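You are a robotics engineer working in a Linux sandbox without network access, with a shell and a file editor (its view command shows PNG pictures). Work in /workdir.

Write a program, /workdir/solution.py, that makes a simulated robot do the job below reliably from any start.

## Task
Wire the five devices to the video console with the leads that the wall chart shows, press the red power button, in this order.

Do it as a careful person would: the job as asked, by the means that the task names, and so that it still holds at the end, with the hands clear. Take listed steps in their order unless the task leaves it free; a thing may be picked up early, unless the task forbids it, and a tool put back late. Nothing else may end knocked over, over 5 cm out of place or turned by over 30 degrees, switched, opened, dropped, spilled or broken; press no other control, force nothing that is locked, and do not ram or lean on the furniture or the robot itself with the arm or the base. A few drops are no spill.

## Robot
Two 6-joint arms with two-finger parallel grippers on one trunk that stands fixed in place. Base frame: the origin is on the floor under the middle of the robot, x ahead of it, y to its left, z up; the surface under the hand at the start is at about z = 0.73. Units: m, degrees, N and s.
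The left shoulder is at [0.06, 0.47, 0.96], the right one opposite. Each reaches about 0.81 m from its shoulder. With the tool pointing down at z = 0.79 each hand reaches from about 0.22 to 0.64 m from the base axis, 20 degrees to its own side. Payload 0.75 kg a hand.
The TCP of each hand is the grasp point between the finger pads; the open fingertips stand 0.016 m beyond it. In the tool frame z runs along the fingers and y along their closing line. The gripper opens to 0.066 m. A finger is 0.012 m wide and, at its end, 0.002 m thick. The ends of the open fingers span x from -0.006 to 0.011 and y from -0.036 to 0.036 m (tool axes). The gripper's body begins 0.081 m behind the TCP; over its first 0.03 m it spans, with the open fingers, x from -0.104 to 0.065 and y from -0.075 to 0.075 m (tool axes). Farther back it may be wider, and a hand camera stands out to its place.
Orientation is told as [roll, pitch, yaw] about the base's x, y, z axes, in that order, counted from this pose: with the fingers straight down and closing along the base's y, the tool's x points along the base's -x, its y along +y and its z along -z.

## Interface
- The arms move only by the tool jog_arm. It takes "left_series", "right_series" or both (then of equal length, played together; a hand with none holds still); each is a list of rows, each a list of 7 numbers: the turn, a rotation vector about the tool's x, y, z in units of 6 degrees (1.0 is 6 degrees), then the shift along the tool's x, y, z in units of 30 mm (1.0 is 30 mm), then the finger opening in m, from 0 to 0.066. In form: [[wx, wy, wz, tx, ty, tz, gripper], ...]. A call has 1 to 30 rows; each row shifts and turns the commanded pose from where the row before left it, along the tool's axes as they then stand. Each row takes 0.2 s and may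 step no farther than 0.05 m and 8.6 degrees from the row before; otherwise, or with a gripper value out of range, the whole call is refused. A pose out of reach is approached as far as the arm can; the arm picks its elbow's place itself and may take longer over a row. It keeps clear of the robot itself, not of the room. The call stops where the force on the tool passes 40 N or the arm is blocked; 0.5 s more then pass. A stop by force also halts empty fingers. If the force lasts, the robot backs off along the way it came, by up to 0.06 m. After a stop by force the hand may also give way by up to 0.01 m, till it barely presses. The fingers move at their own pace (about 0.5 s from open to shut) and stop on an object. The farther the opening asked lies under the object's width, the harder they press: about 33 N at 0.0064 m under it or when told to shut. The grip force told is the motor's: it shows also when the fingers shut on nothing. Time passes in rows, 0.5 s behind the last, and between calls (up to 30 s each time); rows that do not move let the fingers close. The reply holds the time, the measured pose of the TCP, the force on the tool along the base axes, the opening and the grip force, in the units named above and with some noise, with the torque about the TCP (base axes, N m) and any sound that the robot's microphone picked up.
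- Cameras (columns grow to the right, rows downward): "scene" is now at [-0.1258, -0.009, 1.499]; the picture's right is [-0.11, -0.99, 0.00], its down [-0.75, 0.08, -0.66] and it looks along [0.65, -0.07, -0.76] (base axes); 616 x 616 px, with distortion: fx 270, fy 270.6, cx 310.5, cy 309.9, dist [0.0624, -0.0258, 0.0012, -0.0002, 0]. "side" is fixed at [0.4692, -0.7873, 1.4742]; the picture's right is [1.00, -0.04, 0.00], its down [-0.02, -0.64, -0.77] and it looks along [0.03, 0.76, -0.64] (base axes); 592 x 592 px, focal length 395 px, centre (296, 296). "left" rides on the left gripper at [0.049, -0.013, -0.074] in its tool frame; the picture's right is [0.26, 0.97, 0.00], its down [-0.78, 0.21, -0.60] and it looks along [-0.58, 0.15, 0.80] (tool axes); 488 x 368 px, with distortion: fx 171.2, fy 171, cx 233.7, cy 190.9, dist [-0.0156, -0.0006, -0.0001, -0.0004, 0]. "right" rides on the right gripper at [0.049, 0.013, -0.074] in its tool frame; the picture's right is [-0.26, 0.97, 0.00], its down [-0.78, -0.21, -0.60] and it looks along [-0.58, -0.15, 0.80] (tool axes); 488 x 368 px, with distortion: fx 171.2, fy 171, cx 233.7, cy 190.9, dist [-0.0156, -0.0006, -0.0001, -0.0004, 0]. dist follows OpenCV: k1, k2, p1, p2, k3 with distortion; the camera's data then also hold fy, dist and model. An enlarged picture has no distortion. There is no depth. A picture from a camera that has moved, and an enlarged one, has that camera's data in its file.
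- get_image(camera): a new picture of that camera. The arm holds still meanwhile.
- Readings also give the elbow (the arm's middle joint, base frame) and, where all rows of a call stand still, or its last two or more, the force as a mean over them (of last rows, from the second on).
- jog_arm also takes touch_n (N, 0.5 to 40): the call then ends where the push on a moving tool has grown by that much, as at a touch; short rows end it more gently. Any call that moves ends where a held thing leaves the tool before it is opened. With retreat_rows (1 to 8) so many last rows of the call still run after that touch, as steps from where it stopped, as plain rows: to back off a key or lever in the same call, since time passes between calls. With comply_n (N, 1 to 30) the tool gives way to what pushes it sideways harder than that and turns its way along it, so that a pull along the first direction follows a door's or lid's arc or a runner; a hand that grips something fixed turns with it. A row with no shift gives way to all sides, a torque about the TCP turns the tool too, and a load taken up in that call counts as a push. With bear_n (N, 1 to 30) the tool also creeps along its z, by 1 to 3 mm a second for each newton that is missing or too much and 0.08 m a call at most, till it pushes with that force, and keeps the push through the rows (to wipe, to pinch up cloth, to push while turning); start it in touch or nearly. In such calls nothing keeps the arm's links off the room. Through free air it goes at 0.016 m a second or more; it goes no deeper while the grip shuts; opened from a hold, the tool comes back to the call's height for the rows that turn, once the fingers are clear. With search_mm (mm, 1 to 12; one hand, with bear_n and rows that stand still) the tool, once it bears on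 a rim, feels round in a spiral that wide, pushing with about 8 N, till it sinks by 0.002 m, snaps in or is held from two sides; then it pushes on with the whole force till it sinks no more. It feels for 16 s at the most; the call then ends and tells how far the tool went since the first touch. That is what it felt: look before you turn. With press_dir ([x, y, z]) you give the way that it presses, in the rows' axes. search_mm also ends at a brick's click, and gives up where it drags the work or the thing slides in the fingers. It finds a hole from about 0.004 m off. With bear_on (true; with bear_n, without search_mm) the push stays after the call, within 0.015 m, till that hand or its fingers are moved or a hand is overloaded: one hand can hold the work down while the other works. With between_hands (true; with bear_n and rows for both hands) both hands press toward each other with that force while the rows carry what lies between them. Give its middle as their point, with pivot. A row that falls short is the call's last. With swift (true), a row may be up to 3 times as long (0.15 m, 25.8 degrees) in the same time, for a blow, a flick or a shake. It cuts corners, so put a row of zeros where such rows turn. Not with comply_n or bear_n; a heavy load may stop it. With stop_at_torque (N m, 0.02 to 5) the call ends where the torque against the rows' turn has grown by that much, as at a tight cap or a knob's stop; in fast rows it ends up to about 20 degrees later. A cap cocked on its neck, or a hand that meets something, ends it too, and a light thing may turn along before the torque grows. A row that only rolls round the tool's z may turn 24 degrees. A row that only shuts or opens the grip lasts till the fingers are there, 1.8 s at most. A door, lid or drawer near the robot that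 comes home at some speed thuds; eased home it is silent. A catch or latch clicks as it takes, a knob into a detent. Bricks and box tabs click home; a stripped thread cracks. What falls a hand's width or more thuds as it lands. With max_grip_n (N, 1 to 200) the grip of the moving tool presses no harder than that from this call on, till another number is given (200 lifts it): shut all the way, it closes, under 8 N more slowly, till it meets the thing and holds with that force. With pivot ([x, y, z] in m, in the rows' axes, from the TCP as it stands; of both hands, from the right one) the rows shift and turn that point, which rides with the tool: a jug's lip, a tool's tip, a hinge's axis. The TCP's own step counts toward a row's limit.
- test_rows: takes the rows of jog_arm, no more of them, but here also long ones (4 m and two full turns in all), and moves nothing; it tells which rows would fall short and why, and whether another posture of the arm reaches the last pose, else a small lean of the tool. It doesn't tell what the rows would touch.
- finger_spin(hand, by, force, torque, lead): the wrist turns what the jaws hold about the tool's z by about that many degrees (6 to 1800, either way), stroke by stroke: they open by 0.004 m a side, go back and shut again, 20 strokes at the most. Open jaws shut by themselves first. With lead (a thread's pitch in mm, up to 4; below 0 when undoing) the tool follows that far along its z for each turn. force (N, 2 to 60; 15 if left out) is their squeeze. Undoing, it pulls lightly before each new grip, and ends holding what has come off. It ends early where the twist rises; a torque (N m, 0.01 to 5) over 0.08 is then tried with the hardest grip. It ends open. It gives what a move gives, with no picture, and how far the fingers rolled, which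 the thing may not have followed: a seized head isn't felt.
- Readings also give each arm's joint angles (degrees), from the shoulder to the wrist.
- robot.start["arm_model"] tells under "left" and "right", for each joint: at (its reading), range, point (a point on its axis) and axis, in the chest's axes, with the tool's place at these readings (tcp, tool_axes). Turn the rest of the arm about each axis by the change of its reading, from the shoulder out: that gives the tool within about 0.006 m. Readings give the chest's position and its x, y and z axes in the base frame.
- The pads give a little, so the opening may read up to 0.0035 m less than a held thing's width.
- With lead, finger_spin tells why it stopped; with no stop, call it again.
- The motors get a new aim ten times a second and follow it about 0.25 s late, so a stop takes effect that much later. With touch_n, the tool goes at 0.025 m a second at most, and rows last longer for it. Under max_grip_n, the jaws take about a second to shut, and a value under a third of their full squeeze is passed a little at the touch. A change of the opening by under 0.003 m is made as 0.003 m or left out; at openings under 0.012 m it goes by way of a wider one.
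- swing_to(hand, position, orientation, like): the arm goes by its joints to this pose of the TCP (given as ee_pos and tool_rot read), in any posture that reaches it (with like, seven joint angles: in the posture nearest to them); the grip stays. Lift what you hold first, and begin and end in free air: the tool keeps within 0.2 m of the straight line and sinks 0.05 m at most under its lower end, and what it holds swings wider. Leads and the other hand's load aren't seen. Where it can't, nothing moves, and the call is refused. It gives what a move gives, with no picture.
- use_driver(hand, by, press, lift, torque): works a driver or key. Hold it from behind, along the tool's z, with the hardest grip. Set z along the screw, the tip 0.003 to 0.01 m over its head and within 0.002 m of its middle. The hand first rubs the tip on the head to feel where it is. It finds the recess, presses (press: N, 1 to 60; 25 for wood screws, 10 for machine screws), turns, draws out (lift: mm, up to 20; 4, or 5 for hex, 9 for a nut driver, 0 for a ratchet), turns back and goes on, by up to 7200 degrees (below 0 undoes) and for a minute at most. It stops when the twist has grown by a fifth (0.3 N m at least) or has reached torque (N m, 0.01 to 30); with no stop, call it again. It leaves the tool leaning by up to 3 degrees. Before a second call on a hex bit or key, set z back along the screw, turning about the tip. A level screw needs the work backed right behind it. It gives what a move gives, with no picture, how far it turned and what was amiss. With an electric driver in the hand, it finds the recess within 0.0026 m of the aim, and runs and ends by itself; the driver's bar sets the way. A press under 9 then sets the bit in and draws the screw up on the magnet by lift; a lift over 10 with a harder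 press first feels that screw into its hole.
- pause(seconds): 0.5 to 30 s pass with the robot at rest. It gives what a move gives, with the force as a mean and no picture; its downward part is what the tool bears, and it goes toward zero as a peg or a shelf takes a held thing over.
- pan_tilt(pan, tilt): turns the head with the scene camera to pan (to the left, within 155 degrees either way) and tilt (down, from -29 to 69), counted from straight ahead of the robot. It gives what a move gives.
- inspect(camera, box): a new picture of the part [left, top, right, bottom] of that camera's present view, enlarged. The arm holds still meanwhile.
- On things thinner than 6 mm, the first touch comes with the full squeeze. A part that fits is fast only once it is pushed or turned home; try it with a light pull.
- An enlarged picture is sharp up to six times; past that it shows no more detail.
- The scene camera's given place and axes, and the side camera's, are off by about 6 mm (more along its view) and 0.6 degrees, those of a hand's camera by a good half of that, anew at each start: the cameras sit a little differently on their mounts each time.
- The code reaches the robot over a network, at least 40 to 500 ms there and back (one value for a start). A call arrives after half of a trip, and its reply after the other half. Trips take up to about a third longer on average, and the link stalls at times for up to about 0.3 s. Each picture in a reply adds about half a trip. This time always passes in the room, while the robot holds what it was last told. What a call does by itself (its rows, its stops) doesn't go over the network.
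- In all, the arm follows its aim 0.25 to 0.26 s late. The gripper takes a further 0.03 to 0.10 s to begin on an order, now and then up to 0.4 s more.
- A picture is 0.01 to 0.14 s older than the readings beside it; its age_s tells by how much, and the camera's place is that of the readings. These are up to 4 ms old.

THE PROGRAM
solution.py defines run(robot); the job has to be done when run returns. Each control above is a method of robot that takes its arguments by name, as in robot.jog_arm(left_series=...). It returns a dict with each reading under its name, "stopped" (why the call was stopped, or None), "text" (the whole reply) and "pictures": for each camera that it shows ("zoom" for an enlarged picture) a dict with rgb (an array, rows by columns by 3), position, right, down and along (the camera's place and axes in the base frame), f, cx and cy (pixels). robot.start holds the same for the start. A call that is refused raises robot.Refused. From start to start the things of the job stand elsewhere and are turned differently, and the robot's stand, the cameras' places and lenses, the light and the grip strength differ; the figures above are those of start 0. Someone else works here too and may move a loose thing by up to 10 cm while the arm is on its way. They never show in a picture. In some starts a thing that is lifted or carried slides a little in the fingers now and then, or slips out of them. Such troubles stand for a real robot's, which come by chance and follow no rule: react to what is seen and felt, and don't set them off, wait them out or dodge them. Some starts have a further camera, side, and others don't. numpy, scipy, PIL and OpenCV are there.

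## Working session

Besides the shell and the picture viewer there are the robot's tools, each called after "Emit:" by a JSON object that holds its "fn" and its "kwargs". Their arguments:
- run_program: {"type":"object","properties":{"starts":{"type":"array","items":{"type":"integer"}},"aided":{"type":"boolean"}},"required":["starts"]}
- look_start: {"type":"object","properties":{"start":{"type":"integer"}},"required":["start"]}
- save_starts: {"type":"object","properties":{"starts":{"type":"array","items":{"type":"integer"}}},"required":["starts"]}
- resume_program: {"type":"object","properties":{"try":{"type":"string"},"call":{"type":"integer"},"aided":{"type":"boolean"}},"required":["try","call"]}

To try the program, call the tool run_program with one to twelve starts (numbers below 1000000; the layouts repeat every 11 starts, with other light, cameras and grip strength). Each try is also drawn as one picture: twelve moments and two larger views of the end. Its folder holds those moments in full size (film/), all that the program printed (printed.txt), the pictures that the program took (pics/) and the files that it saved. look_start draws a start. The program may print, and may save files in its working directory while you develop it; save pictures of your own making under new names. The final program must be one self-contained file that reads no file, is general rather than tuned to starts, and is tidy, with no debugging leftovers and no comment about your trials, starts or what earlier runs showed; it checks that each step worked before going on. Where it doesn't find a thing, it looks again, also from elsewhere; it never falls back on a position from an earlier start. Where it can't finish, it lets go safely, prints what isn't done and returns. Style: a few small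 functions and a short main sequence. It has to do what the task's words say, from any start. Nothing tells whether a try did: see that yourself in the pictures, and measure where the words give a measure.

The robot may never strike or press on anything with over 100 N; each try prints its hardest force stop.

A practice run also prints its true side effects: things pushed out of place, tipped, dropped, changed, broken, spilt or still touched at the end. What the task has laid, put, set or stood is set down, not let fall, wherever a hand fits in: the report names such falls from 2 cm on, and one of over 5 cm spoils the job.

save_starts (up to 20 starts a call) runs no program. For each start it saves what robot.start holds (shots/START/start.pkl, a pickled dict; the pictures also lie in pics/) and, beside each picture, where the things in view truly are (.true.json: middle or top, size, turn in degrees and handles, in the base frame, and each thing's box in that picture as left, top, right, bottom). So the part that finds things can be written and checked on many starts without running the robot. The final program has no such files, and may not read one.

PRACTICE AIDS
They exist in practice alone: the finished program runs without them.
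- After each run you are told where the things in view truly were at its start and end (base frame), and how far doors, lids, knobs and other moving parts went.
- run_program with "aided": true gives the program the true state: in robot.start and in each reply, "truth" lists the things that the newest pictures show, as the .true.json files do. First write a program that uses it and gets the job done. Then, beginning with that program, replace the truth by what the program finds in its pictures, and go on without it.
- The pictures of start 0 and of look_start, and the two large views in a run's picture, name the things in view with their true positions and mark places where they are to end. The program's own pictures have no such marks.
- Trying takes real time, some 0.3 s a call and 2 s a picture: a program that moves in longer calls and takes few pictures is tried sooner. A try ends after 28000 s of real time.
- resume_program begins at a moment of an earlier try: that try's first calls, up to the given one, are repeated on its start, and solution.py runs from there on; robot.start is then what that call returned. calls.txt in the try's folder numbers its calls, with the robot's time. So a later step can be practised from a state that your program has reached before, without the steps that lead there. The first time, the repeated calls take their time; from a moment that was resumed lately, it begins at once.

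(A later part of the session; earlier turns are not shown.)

```bash
cd /workdir; cat src/d_plan.py src/e_job.py
```

```text
# ---------------------------------------------------------------- the order of the work

def gaps_between(y, lead):
    """For each row of ten ends, how far its given lead is from each of the five."""
    rows, low, high = np.arange(len(y)), np.minimum(y[:, ::2], y[:, 1::2]), np.maximum(y[:, ::2], y[:, 1::2])
    return np.maximum(low - high[rows, lead, None], low[rows, lead, None] - high)


class Planner:
    """Orders the moves so that no lead is buried under another one and then wound round it.

    Only places along the row count. Ends 2i and 2i + 1 are the right and the left plug of lead i.
    A plan has a step to plug in each end and some to lay an end aside, each with its end, place and time.
    """
    PLANS, ASIDE = 400, 8

    def __init__(self, sockets):
        self.goals, self.rng = np.array([s.y for s in sockets]), np.random.default_rng(0)
        self.plans = self.random_plans()

    def random_plans(self):
        plans = self.rng.uniform((0, -0.36, 0), (10, 0.3, 1), (self.PLANS, 10 + self.ASIDE, 3))
        plans[:, :10, 0], plans[:, :10, 1] = np.arange(10), self.goals
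        return plans

    def costs(self, plans, y, home, over, tries):
        """Plays all plans through. over[i, j] tells that lead i lies on lead j."""
        apart = np.where(over | over.T, gaps_between(np.tile(y, (5, 1)), np.arange(5)).clip(-0.03) + 0.05, 0.02)
        y, home, over = (np.repeat(a[None], len(plans), 0) for a in (y, home, over))
        rows, cost = np.arange(len(plans)), np.zeros(len(plans))
        for step in plans[..., 2].argsort(1).T:
            end, aside = plans[rows, step, 0].astype(int), step >= 10
            lead, start, live = end // 2, y[rows, end], ~home[rows, end]
            stop, others = np.where(live, plans[rows, step, 1], start), np.arange(10) // 2 != lead[:, None]
            cords = y + 0.07 * home * (y[:, np.arange(10) ^ 1] - y)
            near_start, near_stop = (np.clip(2 - abs(cords - at[:, None]) / 0.018, 0, 1) * others for at in (start, stop))
            passed = (abs(y - (start + stop)[:, None] / 2) < abs(stop - start)[:, None] / 2) & others | (near_stop > 0.9)
            under, width = over[rows, :, lead], (stop - y[rows, end ^ 1]) * (end % 2 * 2 - 1)
            cost += live * (abs(stop - start) + aside * (1 + 0.5 * tries[end] + 2 * near_stop.sum(1))
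                            + ((home + 2 * under.repeat(2, 1)) * near_start + under.repeat(2, 1) * (0.2 + 4 * passed)).sum(1)
                            + 25 * np.maximum(abs(width) - 0.25, 0) + np.clip(100 * (0.045 - width), 0, 8))
            y[rows, end], home[rows, end] = stop, ~(live & aside)
            together = ((gaps_between(y, lead) < apart[lead]) | ~live[:, None]) & others[:, ::2]
            over[rows, lead] = together & (over[rows, lead] | live[:, None] & (~under | passed[:, ::2] | passed[:, 1::2]))
            over[rows, :, lead] = together & under
        return cost

    def moves(self, y, home, over, tries):
        """Improves the plans by annealing. Gives the best one's steps: an end, and its place or None for its socket."""
        costs = self.costs(self.plans, y, home, over, tries)
        best, least = self.plans[costs.argmin()].copy(), costs.min() - 0.3
        for k, heat in enumerate(np.geomspace(H0, H1, ITS)):
            fresh, luck = self.random_plans(), self.rng.random(self.plans.shape)
            trials = np.where((luck < P1) | (luck[..., :1] > 1 - P2), fresh, self.plans)
            trials[:, 10:, 1] += self.rng.normal(0, 0.012, (self.PLANS, self.ASIDE)) * (luck[:, 10:, 1] > 1 - P3)
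            if k % RS == RS - 1:
                order = costs.argsort()
                worst, tops = order[-self.PLANS // 5:], order[:self.PLANS // 5]
                trials[worst], costs[worst] = self.plans[tops], np.inf
            tried = self.costs(trials, y, home, over, tries)
            taken = tried < costs + heat * self.rng.exponential(size=self.PLANS)
            self.plans[taken], costs[taken] = trials[taken], tried[taken]
            if costs.min() < least:
                best, least = self.plans[costs.argmin()].copy(), costs.min()
        self.plans[0], home = best, home.copy()
        trace('cost', least)
        for step in best[:, 2].argsort():
            end = int(best[step, 0])
            if not home[end]:
                home[end] = step < 10
                yield end, None if step < 10 else best[step, 1]
# ---------------------------------------------------------------- the desk as the head camera sees it

class Desk:
    """Finds the row and reads the chart, maps the leads, and keeps track of the filled sockets."""

    def __init__(self, robot):
        self.robot, self.gains, self.filled = robot, 1.0, {}
        for tilt in (45, 52, 38):
            robot.pan_tilt(pan=0, tilt=tilt)
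            self.camera = View(robot.get_image(camera="scene")["pictures"]["scene"])
            self.seen = inv(self.camera.pose) @ shift(0.53, 0, 0.73)
            view, rough = self.enlarged((-0.1, 0.2), (-0.5, 0.45), (0, 0.05)), spread((0.04, 0.06, 0.012), (0.7, 0.7, 2))
            fit = fit_row(view, self.seen, rough, DEVICES + PORTS, search_row(view, self.seen, rough))
            if fit.share > 0.85:
                break
        else:
            raise Trouble("the console was not found")
        self.seen, self.gains = fit.pose, white_balance(view, fit.pose)
        row = view.pose @ fit.pose
        self.row = shift(*row[:3, 3]) @ turn("z", heading(row))
        self.wiring = read_chart(self.enlarged((0.35,), (-0.35, 0.3), (0.1, 0.48)), self.seen)

    def enlarged(self, *spans):
        uv = self.camera.pixels(self.seen, grid(*spans))
        middle, half = (uv.min(0) + uv.max(0)) / 2, max(np.ptp(uv, axis=0).max() / 2, 30)
        box = np.clip(np.r_[middle - half, middle + half], 0, self.camera.size[0]).astype(int).tolist()
        return View(self.robot.inspect(camera="scene", box=box)["pictures"]["zoom"], self.gains)

    def survey(self):
        """Maps the lying leads, and counts a socket as open again if its plug has left it."""
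        views = [self.enlarged((-0.28, 0.02), span, (0,)) for span in ((-0.05, 0.4), (-0.48, -0.03))]
        seated = DeskMap(views, self.seen, (-0.04, -0.46), (0, 0.39), SOCKET_Z + 0.005)
        body = grid(np.linspace(-0.024, -0.006, 10), (-0.003, 0.003))
        trace('seated', [(c[0], round(float(seated.at(seated.layers[c], body + (0, s.y)).mean()), 2), s in self.filled) for c, e in self.wiring.items() for s in e])
        self.filled = {socket: colour for socket, colour in self.filled.items()
                       if seated.at(seated.layers[colour], body + (0, socket.y)).mean() > 0.2}
        return DeskMap(views, self.seen, (-0.33, -0.46), (0, 0.39), 0.0055)

    def open_sockets(self):
        return [s for s in DEVICES + PORTS if s not in self.filled]

    def console(self):
        """The console's top from above."""
        view = self.enlarged((0, CASE_DEPTH), CASES[2], (CASE_TOP,))
        return DeskMap([view], self.seen, (0.02, -0.11), (0.1, 0.11), BUTTON_TOP - 0.003)


# ---------------------------------------------------------------- handling a plug

FINGERTIP = np.array([0.011, 0, 0.0186])


def seat_of(socket):
    return shift(0, socket.y, SOCKET_Z)


def grip_on(kind, tilt=TILT, back=0.016):
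    """The tool in a lying plug's frame: the pads this far behind the body's front, the fingertips on the desk."""
    tip = apply(leaning(tilt), FINGERTIP)[2]
    return shift(-back - 0.004 * tilt / TILT, 0, -tip - kind.height / 2) @ leaning(tilt)


def width_at(kind, back):
    return kind.width if back < BODY else 0.008


def look_at_row(arm, desk, kind=None, held=None):
    """Corrects the arm's pose by a picture of the row, leaving out the fingers and the plugs."""
    view = arm.picture()
    arm.hide_fingers(view)
    plugs = [(socket.kind, inv(arm.tool) @ seat_of(socket)) for socket in desk.filled]
    for shape, place in plugs + [(kind, held)] * (kind is not None):
        for part in plug_parts(shape):
            view.hide(arm.mount @ place, part)
    arm.locate(view, desk.open_sockets())


def look_at_plug(arm, colour, kind, plug, likely, possible):
    """Fits a plug, given in the tool's frame, with the likely covariance or else with the wider one."""
    view = arm.picture(apply(plug, grid((-0.05, 0.025), (-0.03, 0.03), (0,))))
    if arm.opening:
        arm.hide_fingers(view)
    best = fit_plug(view, colour, kind, arm.mount @ plug, likely)
    if best.share < 0.9:
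        wide = fit_plug(view, colour, kind, arm.mount @ plug, possible)
        best = wide if wide.share > best.share + 0.15 else best
    return inv(arm.mount) @ best.pose, best.share


def find_plug(arm, desk, errand):
    """Looks at a plug from above. If it rests on a cord, it is nearer to the head camera than the map says."""
    kind = errand.socket.kind
    sight = np.r_[0.01 * unit(inv(desk.seen @ errand.plug)[:3, 3]), 0, 0, 0]
    raised = spread((0.004, 0.004, 0.002), (0.5 + 18 * kind.flat, 8, 6)) + np.outer(sight, sight)
    look_at_row(arm, desk)
    found, share = look_at_plug(arm, errand.colour, kind, inv(arm.tool) @ errand.plug,
                                spread((0.004, 0.004, 0.001), (0.5, 1, 5)), raised)
    if share < 0.45:
        raise Trouble(f"the {errand.colour} plug is no longer where it lay")
    return arm.tool @ found


def pick(arm, desk, errand, grip):
    """Takes a lying plug. Gives its pose in the tool's frame, and whether it is held squarely by its body."""
    kind, width = errand.socket.kind, width_at(errand.socket.kind, errand.back)
    arm.opening = width + 0.011
    arm.move(shift(z=0.12) @ errand.plug @ grip, shift(z=0.04) @ errand.plug @ grip)
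    plug = find_plug(arm, desk, errand)
    askew = plug[2, 2] < np.cos(np.radians(5))
    if not (askew and arm.reaches(plug @ grip) and has_room(desk, plug @ grip, width)):
        height = apply(plug, (-errand.back, 0, 0))[2]
        height = height if height > kind.height / 2 + 0.002 else kind.height / 2
        plug = shift(*plug[:2, 3], height) @ turn("z", heading(plug))
    tips = apply(plug @ grip, FINGERTIP + grid([0], (-arm.opening / 2, arm.opening / 2), [0]))
    tool = shift(z=max(-tips[:, 2].min(), 0)) @ plug @ grip
    arm.glide(*[shift(z=z) @ tool for z in (0.025, 0.017, 0.011)])
    arm.move(shift(z=-0.001) @ tool, pace=0.002)
    arm.grip(0)
    if arm.width < 0.0012:
        raise Trouble(f"the {errand.colour} plug was not gripped")
    x, _, z = (inv(arm.tool) @ plug)[:3, 3]
    return pose(grip[:3, :3].T, (x, 0, z)), BACKS[errand.back] < 1 and 0 < width - arm.width < 0.0032


def carry(arm, held, goal):
    """Takes a plug to above the goal, high enough for its cord to pass over the other leads."""
    start = arm.tool @ held
    height = np.clip(0.02 + 0.6 * np.linalg.norm((goal - start)[:2, 3]), 0.05, 0.13)
    stops = [(start, 0, 0.046), (start, -0.085, height), (goal, -0.085, height), (goal, -0.045, 0.046)]
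    arm.move(*[shift(min(x - T[0, 3], 0), 0, z - T[2, 3]) @ T @ inv(held) for T, x, z in stops], pace=0.02)


def let_go(arm):
    arm.grip(min(arm.width + 0.01, OPEN))
    arm.move(arm.tool @ shift(z=-0.01), shift(-0.01, 0, 0.045) @ arm.tool, pace=0.01)


def put_down(arm, held, place):
    trace('stopover', tw(place)[[0, 1, 5]])
    carry(arm, held, place)
    arm.glide(shift(z=0.02) @ place @ inv(held), shift(z=0.01) @ place @ inv(held))
    arm.move(place @ inv(held), pace=0.003)
    let_go(arm)


def push_home(arm, socket, held, aside):
    """Pushes ever harder along the socket till the plug snaps in. Stops early if it only bears on the case."""
    tip = held @ shift(socket.kind.nose)
    goal = seat_of(socket) @ shift(0.003, *aside)
    for force in (0, 5, 10, 15, 20, 25, 30, 34):
        stopped = arm.jog([arm.aim_for(goal @ inv(tip), arm.tool, (force, 0, 0))], 0.003)
        depth, y, z = (arm.tool @ tip)[:3, 3]
        trace('push', force, tw(inv(seat_of(socket)) @ arm.tool @ tip), arm.force)
        snapped = "snap" in arm.heard
        if snapped or stopped or force >= 15 and depth < 0.0035:
            break
        goal = shift(depth + 0.002, y, z) if depth > 0.003 else goal
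    arm.move(shift(depth, y, z) @ inv(tip), pace=0.008)
    return snapped or "snap" in arm.heard


def plug_in(arm, desk, colour, held, socket):
    kind = socket.kind

    def before(gap, aside=(0, 0)):
        return seat_of(socket) @ shift(-gap - kind.nose, *aside) @ inv(held)

    carry(arm, held, before(0.03) @ held)
    arm.move(before(0.03), pace=0.01)
    for aside in np.array([(0, 0), (0, 0), (0, 2), (0, -2), (2, 0), (-2, 0)]) / 1000:
        arm.glide(before(0.019, aside))
        look_at_row(arm, desk, kind, held)
        held, share = look_at_plug(arm, colour, kind, held, spread((0.002, 0.0007, 0.0012), (1, 3, 1.5)),
                                   spread((0.005, 0.0007, 0.003), (1, 8, 1.5)))
        if share < 0.45 or not can_plug_in(arm, desk, socket, inv(held)):
            raise Trouble(f"the {colour} plug has shifted in the fingers")
        arm.glide(*[before(gap, aside) for gap in (0.011, 0.006, 0.002)])
        trace('near', tw(inv(seat_of(socket)) @ arm.tool @ held @ shift(kind.nose)))
        if push_home(arm, socket, held, aside):
            desk.filled[socket] = colour
            let_go(arm)
            return
        arm.move(before(0.03, aside), pace=0.006)
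    raise Trouble(f"the {colour} plug did not go into the {socket.name} socket")


def withdraw(arm):
    """Sets down what the hand still holds, and parks it."""
    if arm.opening == 0 and arm.width > 0.0012 and arm.tool[2, 3] > 0.026:
        clear = shift(min(-0.085 - arm.tool[0, 3], 0)) @ arm.tool
        arm.move(clear, shift(z=0.024 - clear[2, 3]) @ clear, pace=0.008)
    if arm.opening == 0:
        let_go(arm)
    arm.move(shift(min(-0.1 - arm.tool[0, 3], 0), 0, max(0.15 - arm.tool[2, 3], 0)) @ arm.tool)
    arm.park()


# ---------------------------------------------------------------- choosing the next plug

Errand = namedtuple("Errand", "colour plug socket other back", defaults=[0.016])
BACKS = {0.016: 0, 0.013: 0.3, 0.019: 0.3, 0.022: 0.6, 0.009: 2, 0.037: 3, 0.05: 3.5}
HAND = np.r_[grid((-0.104, 0.065), (-0.03, 0.03), (-0.081, -0.111)), grid((-0.035, 0.035), (-0.075, 0.075), (-0.081,))]


def has_room(desk, tool, width):
    """Whether the hand there is clear of the desk, the cases, what stands on them and the plugs in them."""
    finger = np.vstack([part + (0, width / 2 + 0.006, 0) for part in FINGER])
    finger = np.r_[finger, 0.75 * finger[0] + 0.25 * finger]
    x, y, z = apply(tool, np.r_[finger, finger * (1, -1, 1), HAND]).T
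    hits = x > np.select([z < 0.058, z < 0.125], [-0.003, 0.02], 0.042)
    for socket in desk.filled:
        hits |= (x > -0.042) & (abs(y - socket.y) < socket.kind.width / 2 + 0.002) & (z < 0.036)
    return not hits.any() and z[-len(HAND):].min() > 0.02


def can_plug_in(arm, desk, socket, grip):
    tool = seat_of(socket) @ grip
    return has_room(desk, shift(-0.006) @ tool, socket.kind.width - 0.01) and arm.reaches(tool, 3)


def errands(desk, lying, least):
    """Each lying plug with its socket and the place of its lead's other end. A loop is not crossed over."""
    for colour, ends in desk.wiring.items():
        sockets = sorted((s for s in ends if s not in desk.filled), key=lambda s: s.y)
        plugs = lying.plugs(colour, ends[0].kind, least)[:len(sockets)] if sockets else []
        if len(plugs) == 2:
            plugs.sort(key=lambda p, left=(plugs[0] + plugs[1])[:2, 1] + (0, 0.5): middle_of(p) @ left)
            yield from map(Errand, [colour] * 2, plugs, sockets, plugs[::-1])
        elif plugs:
            socket = min(sockets, key=lambda s: abs(s.y - plugs[0][1, 3]))
            other = next(s for s in ends if s != socket)
            yield Errand(colour, plugs[0], socket, seat_of(other) if other in desk.filled else plugs[0])


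def in_the_way(lying, errand):
    """How much cord lies where the fingers come down, or on the plug between and before them."""
    half, along = width_at(errand.socket.kind, errand.back) / 2, np.arange(-0.008, 0.0061, 0.001) - errand.back
    near, far = (grid(along, np.r_[half + aside, -half - aside]) for aside in np.arange(1, 9).reshape(2, 4) / 1000)
    on_top = grid(np.arange(-0.01, 0.012, 0.001) - errand.back, (-half / 2, 0, half / 2))
    return (lying.clutter(errand.plug, near, errand.colour) + lying.clutter(errand.plug, on_top, errand.colour)
            + lying.clutter(errand.plug, far, errand.colour if errand.back > BODY else None))


def harm(errand, others):
    """How badly the cord will cover the plugs that still lie, drag its other end, or twist by passing that end."""
    x, y, other = np.linspace(-0.02, -0.17, 16), errand.socket.y, errand.other[1, 3]
    cord = np.c_[x, y + 0.4 * (other - y) * (x / 0.17) ** 2]
    gaps = [np.linalg.norm(cord - middle_of(e.plug), axis=1).min() for e in others if e.plug is not errand.plug]
    span = np.linalg.norm((seat_of(errand.socket) - errand.other)[:2, 3])
    twists = any(e.plug is errand.other for e in others) and (other - errand.plug[1, 3]) * (y - other) > 0
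    return np.exp(-(np.array(gaps) / 0.028) ** 2).sum() + 2 * span + 10 * max(span - 0.27, 0) + 3 * twists


def nearest_first(arms, socket):
    return sorted(arms, key=lambda arm: -arm.sign * (arm.row @ seat_of(socket))[1, 3])


def ways_to_take(arms, desk, errand):
    """The arms and grips that can take the plug, each with whether it can also plug it in."""
    kind = errand.socket.kind
    for tilt in (TILT, 26, 17, 8, 0):
        grip = grip_on(kind, tilt, errand.back)
        if has_room(desk, errand.plug @ grip, width_at(kind, errand.back)):
            for arm in nearest_first(arms, errand.socket):
                if arm.reaches(errand.plug @ grip):
                    yield arm, grip, tilt >= 26 and arm.reaches(seat_of(errand.socket) @ grip)


def stopover(arms, desk, lying, errand, arm, grip):
    """A free place where this arm can lay the plug, if possible one from where an arm can plug it in."""
    kind, plugger = errand.socket.kind, nearest_first(arms, errand.socket)[0]
    side = np.sign(sum(errand.socket.y - end.y for end in desk.wiring[errand.colour]))
    room = grid(np.arange(-0.045, 0.015, 0.003), np.arange(-0.024, 0.025, 0.003))

    def cost(place):
        away = (place - errand.other)[:2, 3]
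        return (30 * lying.clutter(place, room, errand.colour) + abs(heading(place) - 200 * away[1]) / 100
                + 20 * max(np.linalg.norm(away) - 0.25, 0) + 30 * max(0.06 - np.linalg.norm(away), 0)
                + 10 * max(0.04 - side * away[1], 0) + 3 * abs(place[1, 3] - errand.socket.y) + 3 * abs(place[0, 3] + 0.08))

    places = [shift(x, y, kind.height / 2) @ turn("z", angle) for x, y, angle in
              grid(np.arange(-0.16, -0.06, 0.015), np.arange(-0.33, 0.28, 0.012), (-24, -12, 0, 12, 24))]
    near = sorted((p for p in places if (arm.row @ p)[1, 3] * arm.sign > -0.1), key=cost)
    for needs in ([(arm, grip), (plugger, grip_on(kind))], [(arm, grip)]):
        for place in [p for p in near if all((a.row @ p)[1, 3] * a.sign > -0.1 for a, _ in needs)][:150]:
            if all(a.reaches(place @ g) for a, g in needs):
                return place
    raise Trouble(f"there is no free place for the {errand.colour} plug")


def choose(arms, desk, lying, tries):
    """The best errand with its arm and grip, and whether it goes straight to its socket."""
    for least in (0.65, 0.45, 0.25):
        every = list(errands(desk, lying, least))
        plans = sorted(((20 * in_the_way(lying, e) + harm(e, every) + BACKS[e.back] + tries[e.socket] + tries[e.socket, e.back], e)
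                        for e in (errand._replace(back=back) for errand in every for back in BACKS)), key=lambda plan: plan[0])
        trace('plans', least, [(e.colour[0], int(e.plug[1, 3] * 1e3), int(e.back * 1e3), round(float(c), 1), round(float(in_the_way(lying, e)), 2)) for c, e in plans if e.back == 0.016 or e is plans[0][1]])
        for _, errand in plans:
            ways = list(ways_to_take(arms, desk, errand))
            if ways:
                return errand, *max(ways, key=lambda way: way[2])
    raise Trouble("no loose plug was found within reach")


# ---------------------------------------------------------------- the job

def wire(arms, desk):
    tries, lying = Counter(), desk.survey()
    for _ in range(36):
        errand, arm, grip, straight = choose(arms, desk, lying, tries)
        trace('=====', errand.colour, errand.socket.name, arm.side, tw(errand.plug)[[0, 1, 5]], errand.back, tw(grip @ DOWN)[4], straight)
        try:
            held, square = pick(arm, desk, errand, grip)
            if straight and square:
                plug_in(arm, desk, errand.colour, held, errand.socket)
            else:
                put_down(arm, held, stopover(arms, desk, lying, errand, arm, grip))
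        except Trouble as trouble:
            print(f"{trouble}; trying again")
            tries.update([errand.socket, (errand.socket, errand.back)])
        withdraw(arm)
        lying = desk.survey()
        if not desk.open_sockets():
            return
    raise Trouble("too many tries went wrong")


def press_power(arms, desk):
    top = desk.console()
    red = np.argwhere(top.layers["red"] > 0.5)
    if len(red) < 150:
        raise Trouble("the red button was not found")
    button = shift(*top.low + np.median(red, 0) / 1000, BUTTON_TOP)
    trace('button', tw(button), len(red))
    ways = [(arm, button @ turn("z", yaw) @ leaning(tilt) @ shift(*-FINGERTIP))
            for yaw in (0, 8) for tilt in (52, 45) for arm in arms]
    arm, tool = next(way for way in ways if way[0].reaches(way[1]))
    arm.opening = OPEN
    arm.move(shift(-0.14, 0, 0.07) @ tool, shift(-0.09, 0, 0.04) @ tool)
    look_at_row(arm, desk)
    arm.grip(0)
    arm.move(shift(z=0.03) @ tool, pace=0.015)
    arm.glide(*[shift(z=z) @ tool for z in (0.02, 0.012, 0.006)])
    for force in (0, 4, 8, 12, 16):
        arm.move(shift(z=-0.003) @ tool, pace=0.003, push=(0, 0, -force))
        trace('press', force, tw(inv(button) @ arm.tool @ shift(*FINGERTIP))[:3], arm.force, arm.heard)
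        if "click" in arm.heard:
            break
    arm.move(shift(z=0.03) @ tool, shift(-0.14, 0, 0.07) @ tool, pace=0.015)
    arm.opening = OPEN
    arm.park()
    desk.console()


def run(robot):
    arms = [Arm(robot, side) for side in ("left", "right")]
    for arm in arms:
        arm.park()
    desk = Desk(robot)
    for arm in arms:
        arm.calibrate(desk.row)
        arm.park()
    wire(arms, desk)
    press_power(arms, desk)
```

```bash
cd /workdir; cat src/b_fit.py src/c_things.py
```

```text
# ---------------------------------------------------------------- fitting models to pictures

def sample(image, uv):
    at = uv.reshape(-1, uv.shape[-2], 2).astype(np.float32)
    values = cv2.remap(image, at[..., 0], at[..., 1], cv2.INTER_LINEAR, borderMode=cv2.BORDER_REPLICATE)
    return values.reshape(uv.shape[:-1] + image.shape[2:])


class View:
    """A picture with its lens and the camera pose that came with it."""

    def __init__(self, picture, gains=1.0):
        self.rgb = (picture["rgb"] * np.asarray(gains)).astype(np.float32)
        self.size = np.array(self.rgb.shape[1::-1])
        self.focal = np.array([picture["f"], picture.get("fy", picture["f"])])
        self.centre = np.array([picture["cx"], picture["cy"]]) - 0.5
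        self.dist = picture.get("dist", np.zeros(5))
        axes = np.array([picture["right"], picture["down"], picture["along"]]).T
        self.pose = pose(Rotation.from_matrix(axes).as_matrix(), picture["position"])
        self.hidden = np.zeros(self.rgb.shape[:2], np.uint8)

    def pixels(self, T, points):
        """Where points of the frame T (given in the camera's frame) lie in the picture."""
        p = apply(T, points)
        x, y = np.moveaxis(p[..., :2] / np.maximum(p[..., 2:], 1e-3), -1, 0)
        k1, k2, p1, p2, k3 = self.dist
        r = np.minimum(x * x + y * y, 4)
        bent = [x * k + 2 * p1 * x * y + p2 * (r + 2 * x * x), y * k + p1 * (r + 2 * y * y) + 2 * p2 * x * y]
        return np.stack(bent, -1) * self.focal + self.centre

    def shows(self, uv):
        return (uv > 3).all(-1) & (uv < self.size - 4).all(-1) & (sample(self.hidden, uv) == 0)

    def hide(self, T, points, margin=0.0004):
        """Marks what lies behind the hull of these points as not to be used."""
        points = (points[:, None] + margin * np.r_[np.eye(3), -np.eye(3)]).reshape(-1, 3)
        uv = np.clip(self.pixels(T, points), -8000, 8000)
        cv2.fillConvexPoly(self.hidden, cv2.convexHull(uv.round().astype(np.int32)), 1)

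    def tones(self):
        """Two planes that rise by about 1 at a clear edge: lightness, and the brown of the desk."""
        light = self.rgb.mean(2) + 20
        return np.dstack([4 * np.log(light), 4.8 * (self.rgb[..., 0] - self.rgb[..., 2]) / light])


def edge_line(start, end, rising, plane, step):
    """Edge samples: point, tangent, the way in which the plane's value rises, the plane's number."""
    start, end = np.array(start, float), np.array(end, float)
    n = max(2, int(np.linalg.norm(end - start) / step))
    points = start + np.outer((np.arange(n) + 0.5) / n, end - start)
    return np.c_[points, np.tile(np.r_[unit(end - start), rising, plane], (n, 1))]


def project_edges(view, T, edges):
    uv = view.pixels(T, edges[:, :3])
    along, rising = (view.pixels(T, edges[:, :3] + 1e-4 * edges[:, k:k + 3]) - uv for k in (3, 6))
    along = unit(along)
    across = np.c_[-along[:, 1], along[:, 0]]
    return uv, along, across * np.sign((across * rising).sum(1))[:, None]


def find_edges(view, T, edges, planes, reach):
    """Seeks each edge across its line. Gives its pixel, its normal, its weight and whether it is in view.

    A single plane only picks the edge; the picture's own colours then place it.
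    """
    uv, along, across = project_edges(view, T, edges)
    rows, steps = np.arange(len(edges)), np.arange(-reach - 3, reach + 3.1, 0.5)
    path = uv[:, None] + steps[:, None] * across[:, None]
    band = [path + k * along[:, None] for k in (-1, 0, 1)]
    level = sum(sample(planes, b) for b in band) / 3
    if planes.ndim == 2:
        shade = sum(sample(view.rgb, b) for b in band)
    else:
        level = level[rows, :, edges[:, 9].astype(int)]
        shade = level[..., None]
    clear, steps = view.shows(path), steps[3:-3]
    rise = (level[:, 6:] - level[:, :-6]) * (clear[:, 6:] & clear[:, :-6])
    best = (rise * (1 - 0.4 * (steps / reach) ** 2)).argmax(1)
    change = shade[:, 5:-1] - shade[:, 1:-5]
    change = (change * unit(change[rows, best])[:, None]).sum(2) * (abs(steps - steps[best, None]) <= 3)
    peak = np.clip(change - 0.5 * change.max(1, keepdims=True), 1e-9, None)
    seen = clear[:, len(steps) // 2] & clear[:, len(steps) // 2 + 6]
    weight = np.clip(3 * rise[rows, best] - 0.6, 0, 1) * seen * (abs(steps[best]) < reach)
    return uv + (peak @ steps / peak.sum(1))[:, None] * across, across, weight, seen


def contrast(view, T, edges, plane, width):
    """How well these edges lie on rises of the plane."""
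    uv, _, across = project_edges(view, T, edges)
    return np.clip(sample(plane, uv + width * across) - sample(plane, uv - width * across), -1, 1) @ view.shows(uv)


Fit = namedtuple("Fit", "pose covariance share")


def fit_edges(view, planes, edges_at, prior, covariance, reaches, start=None):
    """Moves a model onto its edges in the picture; share tells how many of them were met."""
    T, stiffness = prior if start is None else start, np.linalg.inv(covariance)
    for reach in reaches:
        edges = edges_at(T)
        target, across, weight, seen = find_edges(view, T, edges, planes, reach)
        points, scale = edges[:, :3], max(reach / 4, 0.6)
        for _ in range(3):
            uv = view.pixels(T, points)
            miss = ((target - uv) * across).sum(1)
            slope = np.array([((view.pixels(T @ twist(d), points) - uv) * across).sum(1)
                              for d in np.eye(6) * 1e-6]) * 1e6
            pull = slope * 0.25 * weight / (scale + miss ** 2 / scale) ** 2
            total = pull @ slope.T + stiffness
            T = T @ twist(np.linalg.solve(total, pull @ miss - stiffness @ untwist(inv(prior) @ T)))
    return Fit(T, np.linalg.inv(total), ((weight > 0.3) & (abs(miss) < 1.2)).sum() / max(seen.sum(), 12))


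# ---------------------------------------------------------------- the row of devices

def case_edges():
    edges = [edge_line((CASE_DEPTH, 0.108, CASE_TOP), (CASE_DEPTH, -0.108, CASE_TOP), (1, 0, 1), 1, 0.003)]
    for left, right in CASES:
        for z, rising, plane in ((SOCKET_Z - 0.0251, -1, 1), (SOCKET_Z + 0.0221, 1, 0)):
            edges.append(edge_line((0, left - 0.004, z), (0, right + 0.004, z), (0, 0, rising), plane, 0.003))
    return np.vstack(edges)


def hole_edges(socket):
    w, h = np.array(socket.kind.hole) / 2
    if socket.kind.flat:
        corners = np.array([(0, w, h), (0, -w, h), (0, -w, -h), (0, w, -h)])
    else:
        corners = np.array([(0, w * np.cos(a), h * np.sin(a)) for a in np.arange(12) * np.pi / 6]) * 1.02
    edges = np.vstack([edge_line(0.9 * a + 0.1 * b, 0.1 * a + 0.9 * b, unit(a + b), 0, 0.0014)
                       for a, b in zip(corners, np.roll(corners, 1, 0))])
    return edges + np.r_[0, socket.y, SOCKET_Z, np.zeros(7)]


def search_row(view, prior, covariance):
    """Improves a rough guess at the row's pose: the cases are grey and the desk round them is brown."""
    brown = cv2.GaussianBlur(np.clip(view.tones()[..., 1] - 1.5, -0.7, 0.7), (0, 0), 2)
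    y = np.linspace(-0.36, 0.28, 40)
    grey = np.r_[grid([0], y, [0.008, 0.03]), grid([0.02], y, [CASE_TOP]), grid([0.1], y[16:32], [CASE_TOP])]
    desk = np.r_[grid([-0.008, -0.025], y, [0]), grid([0.12], y[16:32], [CASE_TOP]),
                 grid(np.linspace(0, 0.06, 10), [-0.382, 0.3], [0.025])]
    points, sign = np.r_[grey, desk], np.r_[-np.ones(len(grey)), np.ones(len(desk))]

    def agreement(T):
        uv = view.pixels(T, points)
        return sample(brown, uv) @ (sign * view.shows(uv))

    T, rng = prior, np.random.default_rng(0)
    for scale in (1.2, 0.8, 0.5, 0.25, 0.1):
        guesses = rng.multivariate_normal(np.zeros(6), covariance * scale ** 2, 600)
        T = max([T] + [T @ twist(d) for d in guesses], key=agreement)
    return T


def fit_row(view, prior, covariance, sockets, start=None):
    """Fits the long edges of the cases, slides along them onto the open sockets, and fits both."""
    planes, cases, eye = view.tones(), case_edges(), inv(prior)[:3, 3]
    cases = cases[abs(cases[:, 1] - eye[1]) < max(0.25, 1.3 * np.hypot(eye[0], eye[2]))]
    holes = np.vstack([hole_edges(s) for s in sockets] + [cases[:1]])
    T = fit_edges(view, planes, lambda _: cases, prior, covariance, (9, 6, 4), start).pose
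    light = cv2.GaussianBlur(planes[..., 0], (0, 0), 0.7)
    side = 3 * covariance[1, 1] ** 0.5
    slides = grid([0], sorted(np.arange(-side, side, 0.0007), key=abs), [0, -0.001, 0.001])
    T = max((T @ shift(*d) for d in slides), key=lambda T: contrast(view, T, holes, light, 1.5))
    return fit_edges(view, planes, lambda _: np.r_[cases, holes], prior, covariance, (4, 3, 2.5, 2.5), T)


def white_balance(view, T):
    """Gains that make the top of the cases a light grey."""
    uv = view.pixels(T, grid([0.024, 0.032], np.linspace(-0.1, 0.1, 40), [CASE_TOP]))
    return 160 / np.median(sample(view.rgb, uv)[view.shows(uv)], 0)


# ---------------------------------------------------------------- leads, chart and fingers

def likeness(rgb, colour):
    """0 on the desk, 1 on a lead of this colour."""
    red, green, blue = np.moveaxis(np.log(cv2.GaussianBlur(rgb, (0, 0), 0.6) + 12), -1, 0)
    a, b = red - green, green - blue
    tests = {"red": [(a - 0.25) / 0.6],
             "yellow": [(b - 0.4) / 0.6, (a + 0.2) / 0.3],
             "green": [(0.1 - a) / 0.65, b / 0.4],
             "blue": [(0.05 - b) / 0.5, (0.1 - a) / 0.4],
             "white": [1.3 - np.hypot(a, b - 0.04) / 0.22, (np.minimum(red, blue) - 4.62) / 0.4]}
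    return np.clip(np.min(tests[colour], 0), 0, 1)


class DeskMap:
    """A level plane from above, a millimetre to the pixel."""

    def __init__(self, views, T, low, high, height):
        x, y = (np.arange(a, b, 0.001) for a, b in zip(low, high))
        self.low, self.rgb = np.array(low), np.zeros((len(x), len(y), 3), np.float32)
        for view in views:
            uv = view.pixels(T, grid(x, y, [height]).reshape(len(x), len(y), 3))
            self.rgb = np.where(view.shows(uv)[..., None], sample(view.rgb, uv), self.rgb)
        self.layers = {colour: likeness(self.rgb, colour) for colour in COLOURS}

    def at(self, layer, points):
        return sample(layer, (points[..., 1::-1] - self.low[::-1]) * 1000)

    def clutter(self, T, points, but=None):
        """How much of these points of the frame T is taken up by leads."""
        layers = [layer for colour, layer in self.layers.items() if colour != but]
        spots = apply(T, np.c_[points, np.zeros(len(points))])
        return np.clip(2.5 * np.max([self.at(layer, spots) for layer in layers], 0) - 0.75, 0, 1).mean()

    def layering(self, colours):
        """Whether lead i lies on lead j at their foremost crossing, where two pieces of j end on either side of i."""
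        masks, disc = [self.layers[c] > 0.45 for c in colours], cv2.getStructuringElement(cv2.MORPH_ELLIPSE, (15, 15))
        gaps = []
        for mask in masks:
            _, labels, stats, _ = cv2.connectedComponentsWithStats(mask.astype(np.uint8))
            labels = np.where(mask & (stats[labels, cv2.CC_STAT_AREA] > 25), labels, 0).astype(np.float32)
            gaps.append(cv2.dilate(labels, disc) > cv2.erode(np.where(labels > 0, labels, np.float32(1e6)), disc))
        foremost = np.array([[np.r_[0, np.nonzero(mask & gap)[0][:-3]].max() for gap in gaps] for mask in masks])
        return foremost > foremost.T

    def plugs(self, colour, kind, least):
        """The poses of the plugs of this colour, the clearest first."""
        layer, half = self.layers[colour], kind.width / 2
        blobs = cv2.GaussianBlur(layer, (0, 0), 4) - 0.6 * cv2.GaussianBlur(layer, (0, 0), 20)
        peaks = np.argwhere((blobs == cv2.dilate(blobs, np.ones((13, 13)))) & (blobs > 0.42))
        along = np.linspace(-0.012, 0.012, 7)
        patches = [grid(along, [half - 0.0012, half - 0.002]), grid(along, [0.0012 - half, 0.002 - half]),
                   grid(np.linspace(-0.017, -0.032, 14), [0]), grid(along, [-half - 0.003, half + 0.003]),
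                   grid(along / 3, [-0.0065, 0.0065]) - (0.023, 0), grid(along / 3, [-0.003, 0.003]) + (0.023, 0)]

        def scores(places):
            spin, middle = np.exp(1j * np.radians(places[:, 2:])), places[:, :1] + 1j * places[:, 1:2]
            spots = [middle + spin * (points @ [1, 1j]) for points in patches]
            left, right, cord, beside, behind, ahead = (self.at(layer, np.dstack([s.real, s.imag])).mean(1) for s in spots)
            return 0.7 * np.minimum(left, right) + 0.3 * cord - 0.6 * beside - 0.3 * behind - 0.2 * ahead

        found, near = [], np.linspace(-1, 1, 9)
        for peak in peaks[np.argsort(-blobs[tuple(peaks.T)])][:40]:
            best = np.r_[self.low + peak / 1000, 0]
            for metres, angles in ((0.008, np.arange(-180, 180, 8)), (0.002, near * 6)):
                places = best + grid(near * metres, near * metres, angles)
                best = places[scores(places).argmax()]
            found.append((scores(best[None])[0], *best))
        plugs = []
        for score, x, y, angle in sorted(found, reverse=True):
            plug = shift(x, y, kind.height / 2) @ turn("z", angle) @ shift(BODY / 2)
            if score > least and x < -0.012 and all(np.hypot(*(middle_of(p) - (x, y))) > 0.014 for p in plugs):
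                plugs.append(plug)
        return plugs


def middle_of(plug):
    return apply(plug, (-BODY / 2, 0, 0))[:2]


def turned_part(profile):
    angles = np.arange(48) * np.pi / 24
    return np.array([(x, r * np.cos(a), r * np.sin(a)) for x, r in profile for a in angles])


def plug_parts(kind):
    """Points on the body and on the sleeve of a plug, each of them convex."""
    r, arc = kind.rounding, np.radians(np.arange(0, 91, 15))
    if kind.flat:
        a, b = grid(arc, arc).T
        corner = r * np.c_[np.sin(a), np.cos(a) * np.cos(b), np.cos(a) * np.sin(b)] - r
        corner += np.array([BODY, kind.width, kind.height]) / 2
        body = np.vstack([corner * signs for signs in grid(*[(-1, 1)] * 3)]) - (BODY / 2, 0, 0)
    else:
        body = turned_part([(x + way * r * (np.sin(a) - 1), kind.width / 2 + r * (np.cos(a) - 1))
                            for x, way in ((-BODY, -1), (0, 1)) for a in arc])
    return body, turned_part([(-BODY, 0.004), (-BODY - SLEEVE, 0.00275)])


def plug_edges(view, T, parts):
    """The outline of a plug's body and sleeve, as seen in this view."""
    pixels = [view.pixels(T, part).astype(np.float32) for part in parts]
    hulls = [cv2.convexHull(uv, returnPoints=False)[:, 0] for uv in pixels]
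    cable = cv2.convexHull(view.pixels(T, turned_part([(-BODY - SLEEVE, 0.002), (-0.05, 0.003)])).astype(np.float32))
    covers, edges = [uv[hull] for uv, hull in zip(pixels, hulls)] + [cable], []
    for k in (0, 1):
        ring = np.r_[hulls[k], hulls[k][0]]
        run = np.r_[0, np.cumsum(np.linalg.norm(np.diff(pixels[k][ring], axis=0), axis=1))]
        stops = np.arange(0, run[-1], max(3, run[-1] / 150))
        points = np.array([np.interp(stops, run, column) for column in parts[k][ring].T]).T
        along = unit(np.diff(parts[k][ring], axis=0))[np.searchsorted(run, stops, "right") - 1]
        free = [all(cv2.pointPolygonTest(c, tuple(uv), True) < -2 for c in covers[:k] + covers[k + 1:])
                for uv in view.pixels(T, points).tolist()]
        edges.append(np.c_[points, along, unit(parts[k].mean(0) - points), 0 * stops][free])
    return np.vstack(edges)


def fit_plug(view, colour, kind, prior, covariance):
    """Seeks a plug's outline within three standard deviations of the prior, then fits it."""
    parts, plane = plug_parts(kind), likeness(view.rgb, colour)
    if colour == "white":
        plane = cv2.GaussianBlur(np.log(view.rgb + 12), (0, 0), 0.6) @ np.float32([-2.6, 0, 4])
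    T, rng = prior, np.random.default_rng(0)
    for scale, blur in ((1.2, 5), (0.4, 3), (0.15, 2)):
        edges, soft = plug_edges(view, T, parts), cv2.GaussianBlur(plane, (0, 0), blur)
        guesses = rng.multivariate_normal(np.zeros(6), covariance * scale ** 2, 500)
        T = max([T] + [T @ twist(d) for d in guesses], key=lambda T: contrast(view, T, edges, soft, blur))
    return fit_edges(view, plane, lambda T: plug_edges(view, T, parts), prior, covariance, (8, 6, 4, 3, 3), T)


def read_chart(view, T):
    """Follows the coloured lines from the device boxes down to the console bar. Gives each colour's sockets."""
    z, y = np.arange(0.5, 0.06, -0.001), np.arange(0.35, -0.4, -0.001)
    wall = sample(view.rgb, view.pixels(T, grid([0.35], y, z).reshape(len(y), len(z), 3))).transpose(1, 0, 2).copy()
    dark = (wall.max(2) < 0.6 * np.median(wall.max(2))).astype(np.uint8)
    left, bar, width, _ = cv2.boundingRect(cv2.morphologyEx(dark[:350], cv2.MORPH_OPEN, np.ones((3, 301))))
    ends = {}
    for colour in COLOURS[:4]:
        lines = likeness(wall, colour)[max(bar - width // 3, 0):bar, left:left + width] > 0.4
        rows = np.nonzero(lines.sum(1) > 1)[0]
        if len(rows) > 20:
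            ends[colour] = [int(5 * np.median(np.nonzero(lines[part])[1]) / width) for part in (rows[:8], rows[-8:])]
    spare = [set(range(5)) - set(taken) for taken in zip(*ends.values())]
    if len(ends) < 4 or any(len(s) != 1 for s in spare):
        raise Trouble("the wall chart could not be read")
    ends["white"] = [s.pop() for s in spare]
    wiring = {colour: [DEVICES[device], PORTS[port]] for colour, (device, port) in ends.items()}
    if any(device.kind != port.kind for device, port in wiring.values()):
        raise Trouble("the wall chart does not agree with the sockets")
    return wiring


FINGER = [np.array([(0.006, 0, 0.016), (-0.001, 0, 0.016), (0.006, 0.002, 0.016), (-0.028, 0.0078, -0.058),
                    (0.019, 0.006, -0.045), (0.019, 0.028, -0.045), (-0.028, 0.03, -0.058)]),
          np.array([(0.0255, 0.009, -0.046), (0.0255, 0.029, -0.046), (0.021, 0.04, -0.07), (-0.028, 0.0078, -0.058),
                    (-0.028, 0.008, -0.085), (-0.028, 0.04, -0.085), (0.021, 0.009, -0.07)])]
FINGER_LINES = [((0.006, -0.0002, 0.016), (-0.0012, -0.0002, 0.016), (0, -1, 0)),
                ((-0.0012, -0.0002, 0.016), (-0.0146, 0.0037, -0.02), (0, -1, 0)),
                ((0.0075, 0.0035, 0.0177), (0.0145, 0.0166, -0.015), (1, 0, 1))]


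def fit_fingers(view, prior, opening):
    """Finds the tool in a hand camera's frame by the outline of its open fingers."""
    edges = []
    for side in ((1, -1, 1), (1, 1, 1)):
        for start, end, rising in FINGER_LINES:
            start, end = (np.array([start, end]) + (0, opening / 2, 0)) * side
            edges.append(edge_line(0.87 * start + 0.13 * end, 0.1 * start + 0.9 * end, np.multiply(rising, side), 0, 0.001))
    edges, planes = np.vstack(edges), view.tones()
    light, steps = cv2.GaussianBlur(planes[..., 0], (0, 0), 1) / 3, np.arange(-0.012, 0.0121, 0.001)
    start = max((shift(*d) @ prior for d in grid(steps, steps, [-0.004, 0, 0.004])),
                key=lambda T: contrast(view, T, edges, light, 2.5))
    eye = adjoint(inv(prior))
    return fit_edges(view, planes, lambda _: edges, prior, eye @ spread(0.004, 0.4) @ eye.T, (6, 5, 4, 3, 3), start)
```

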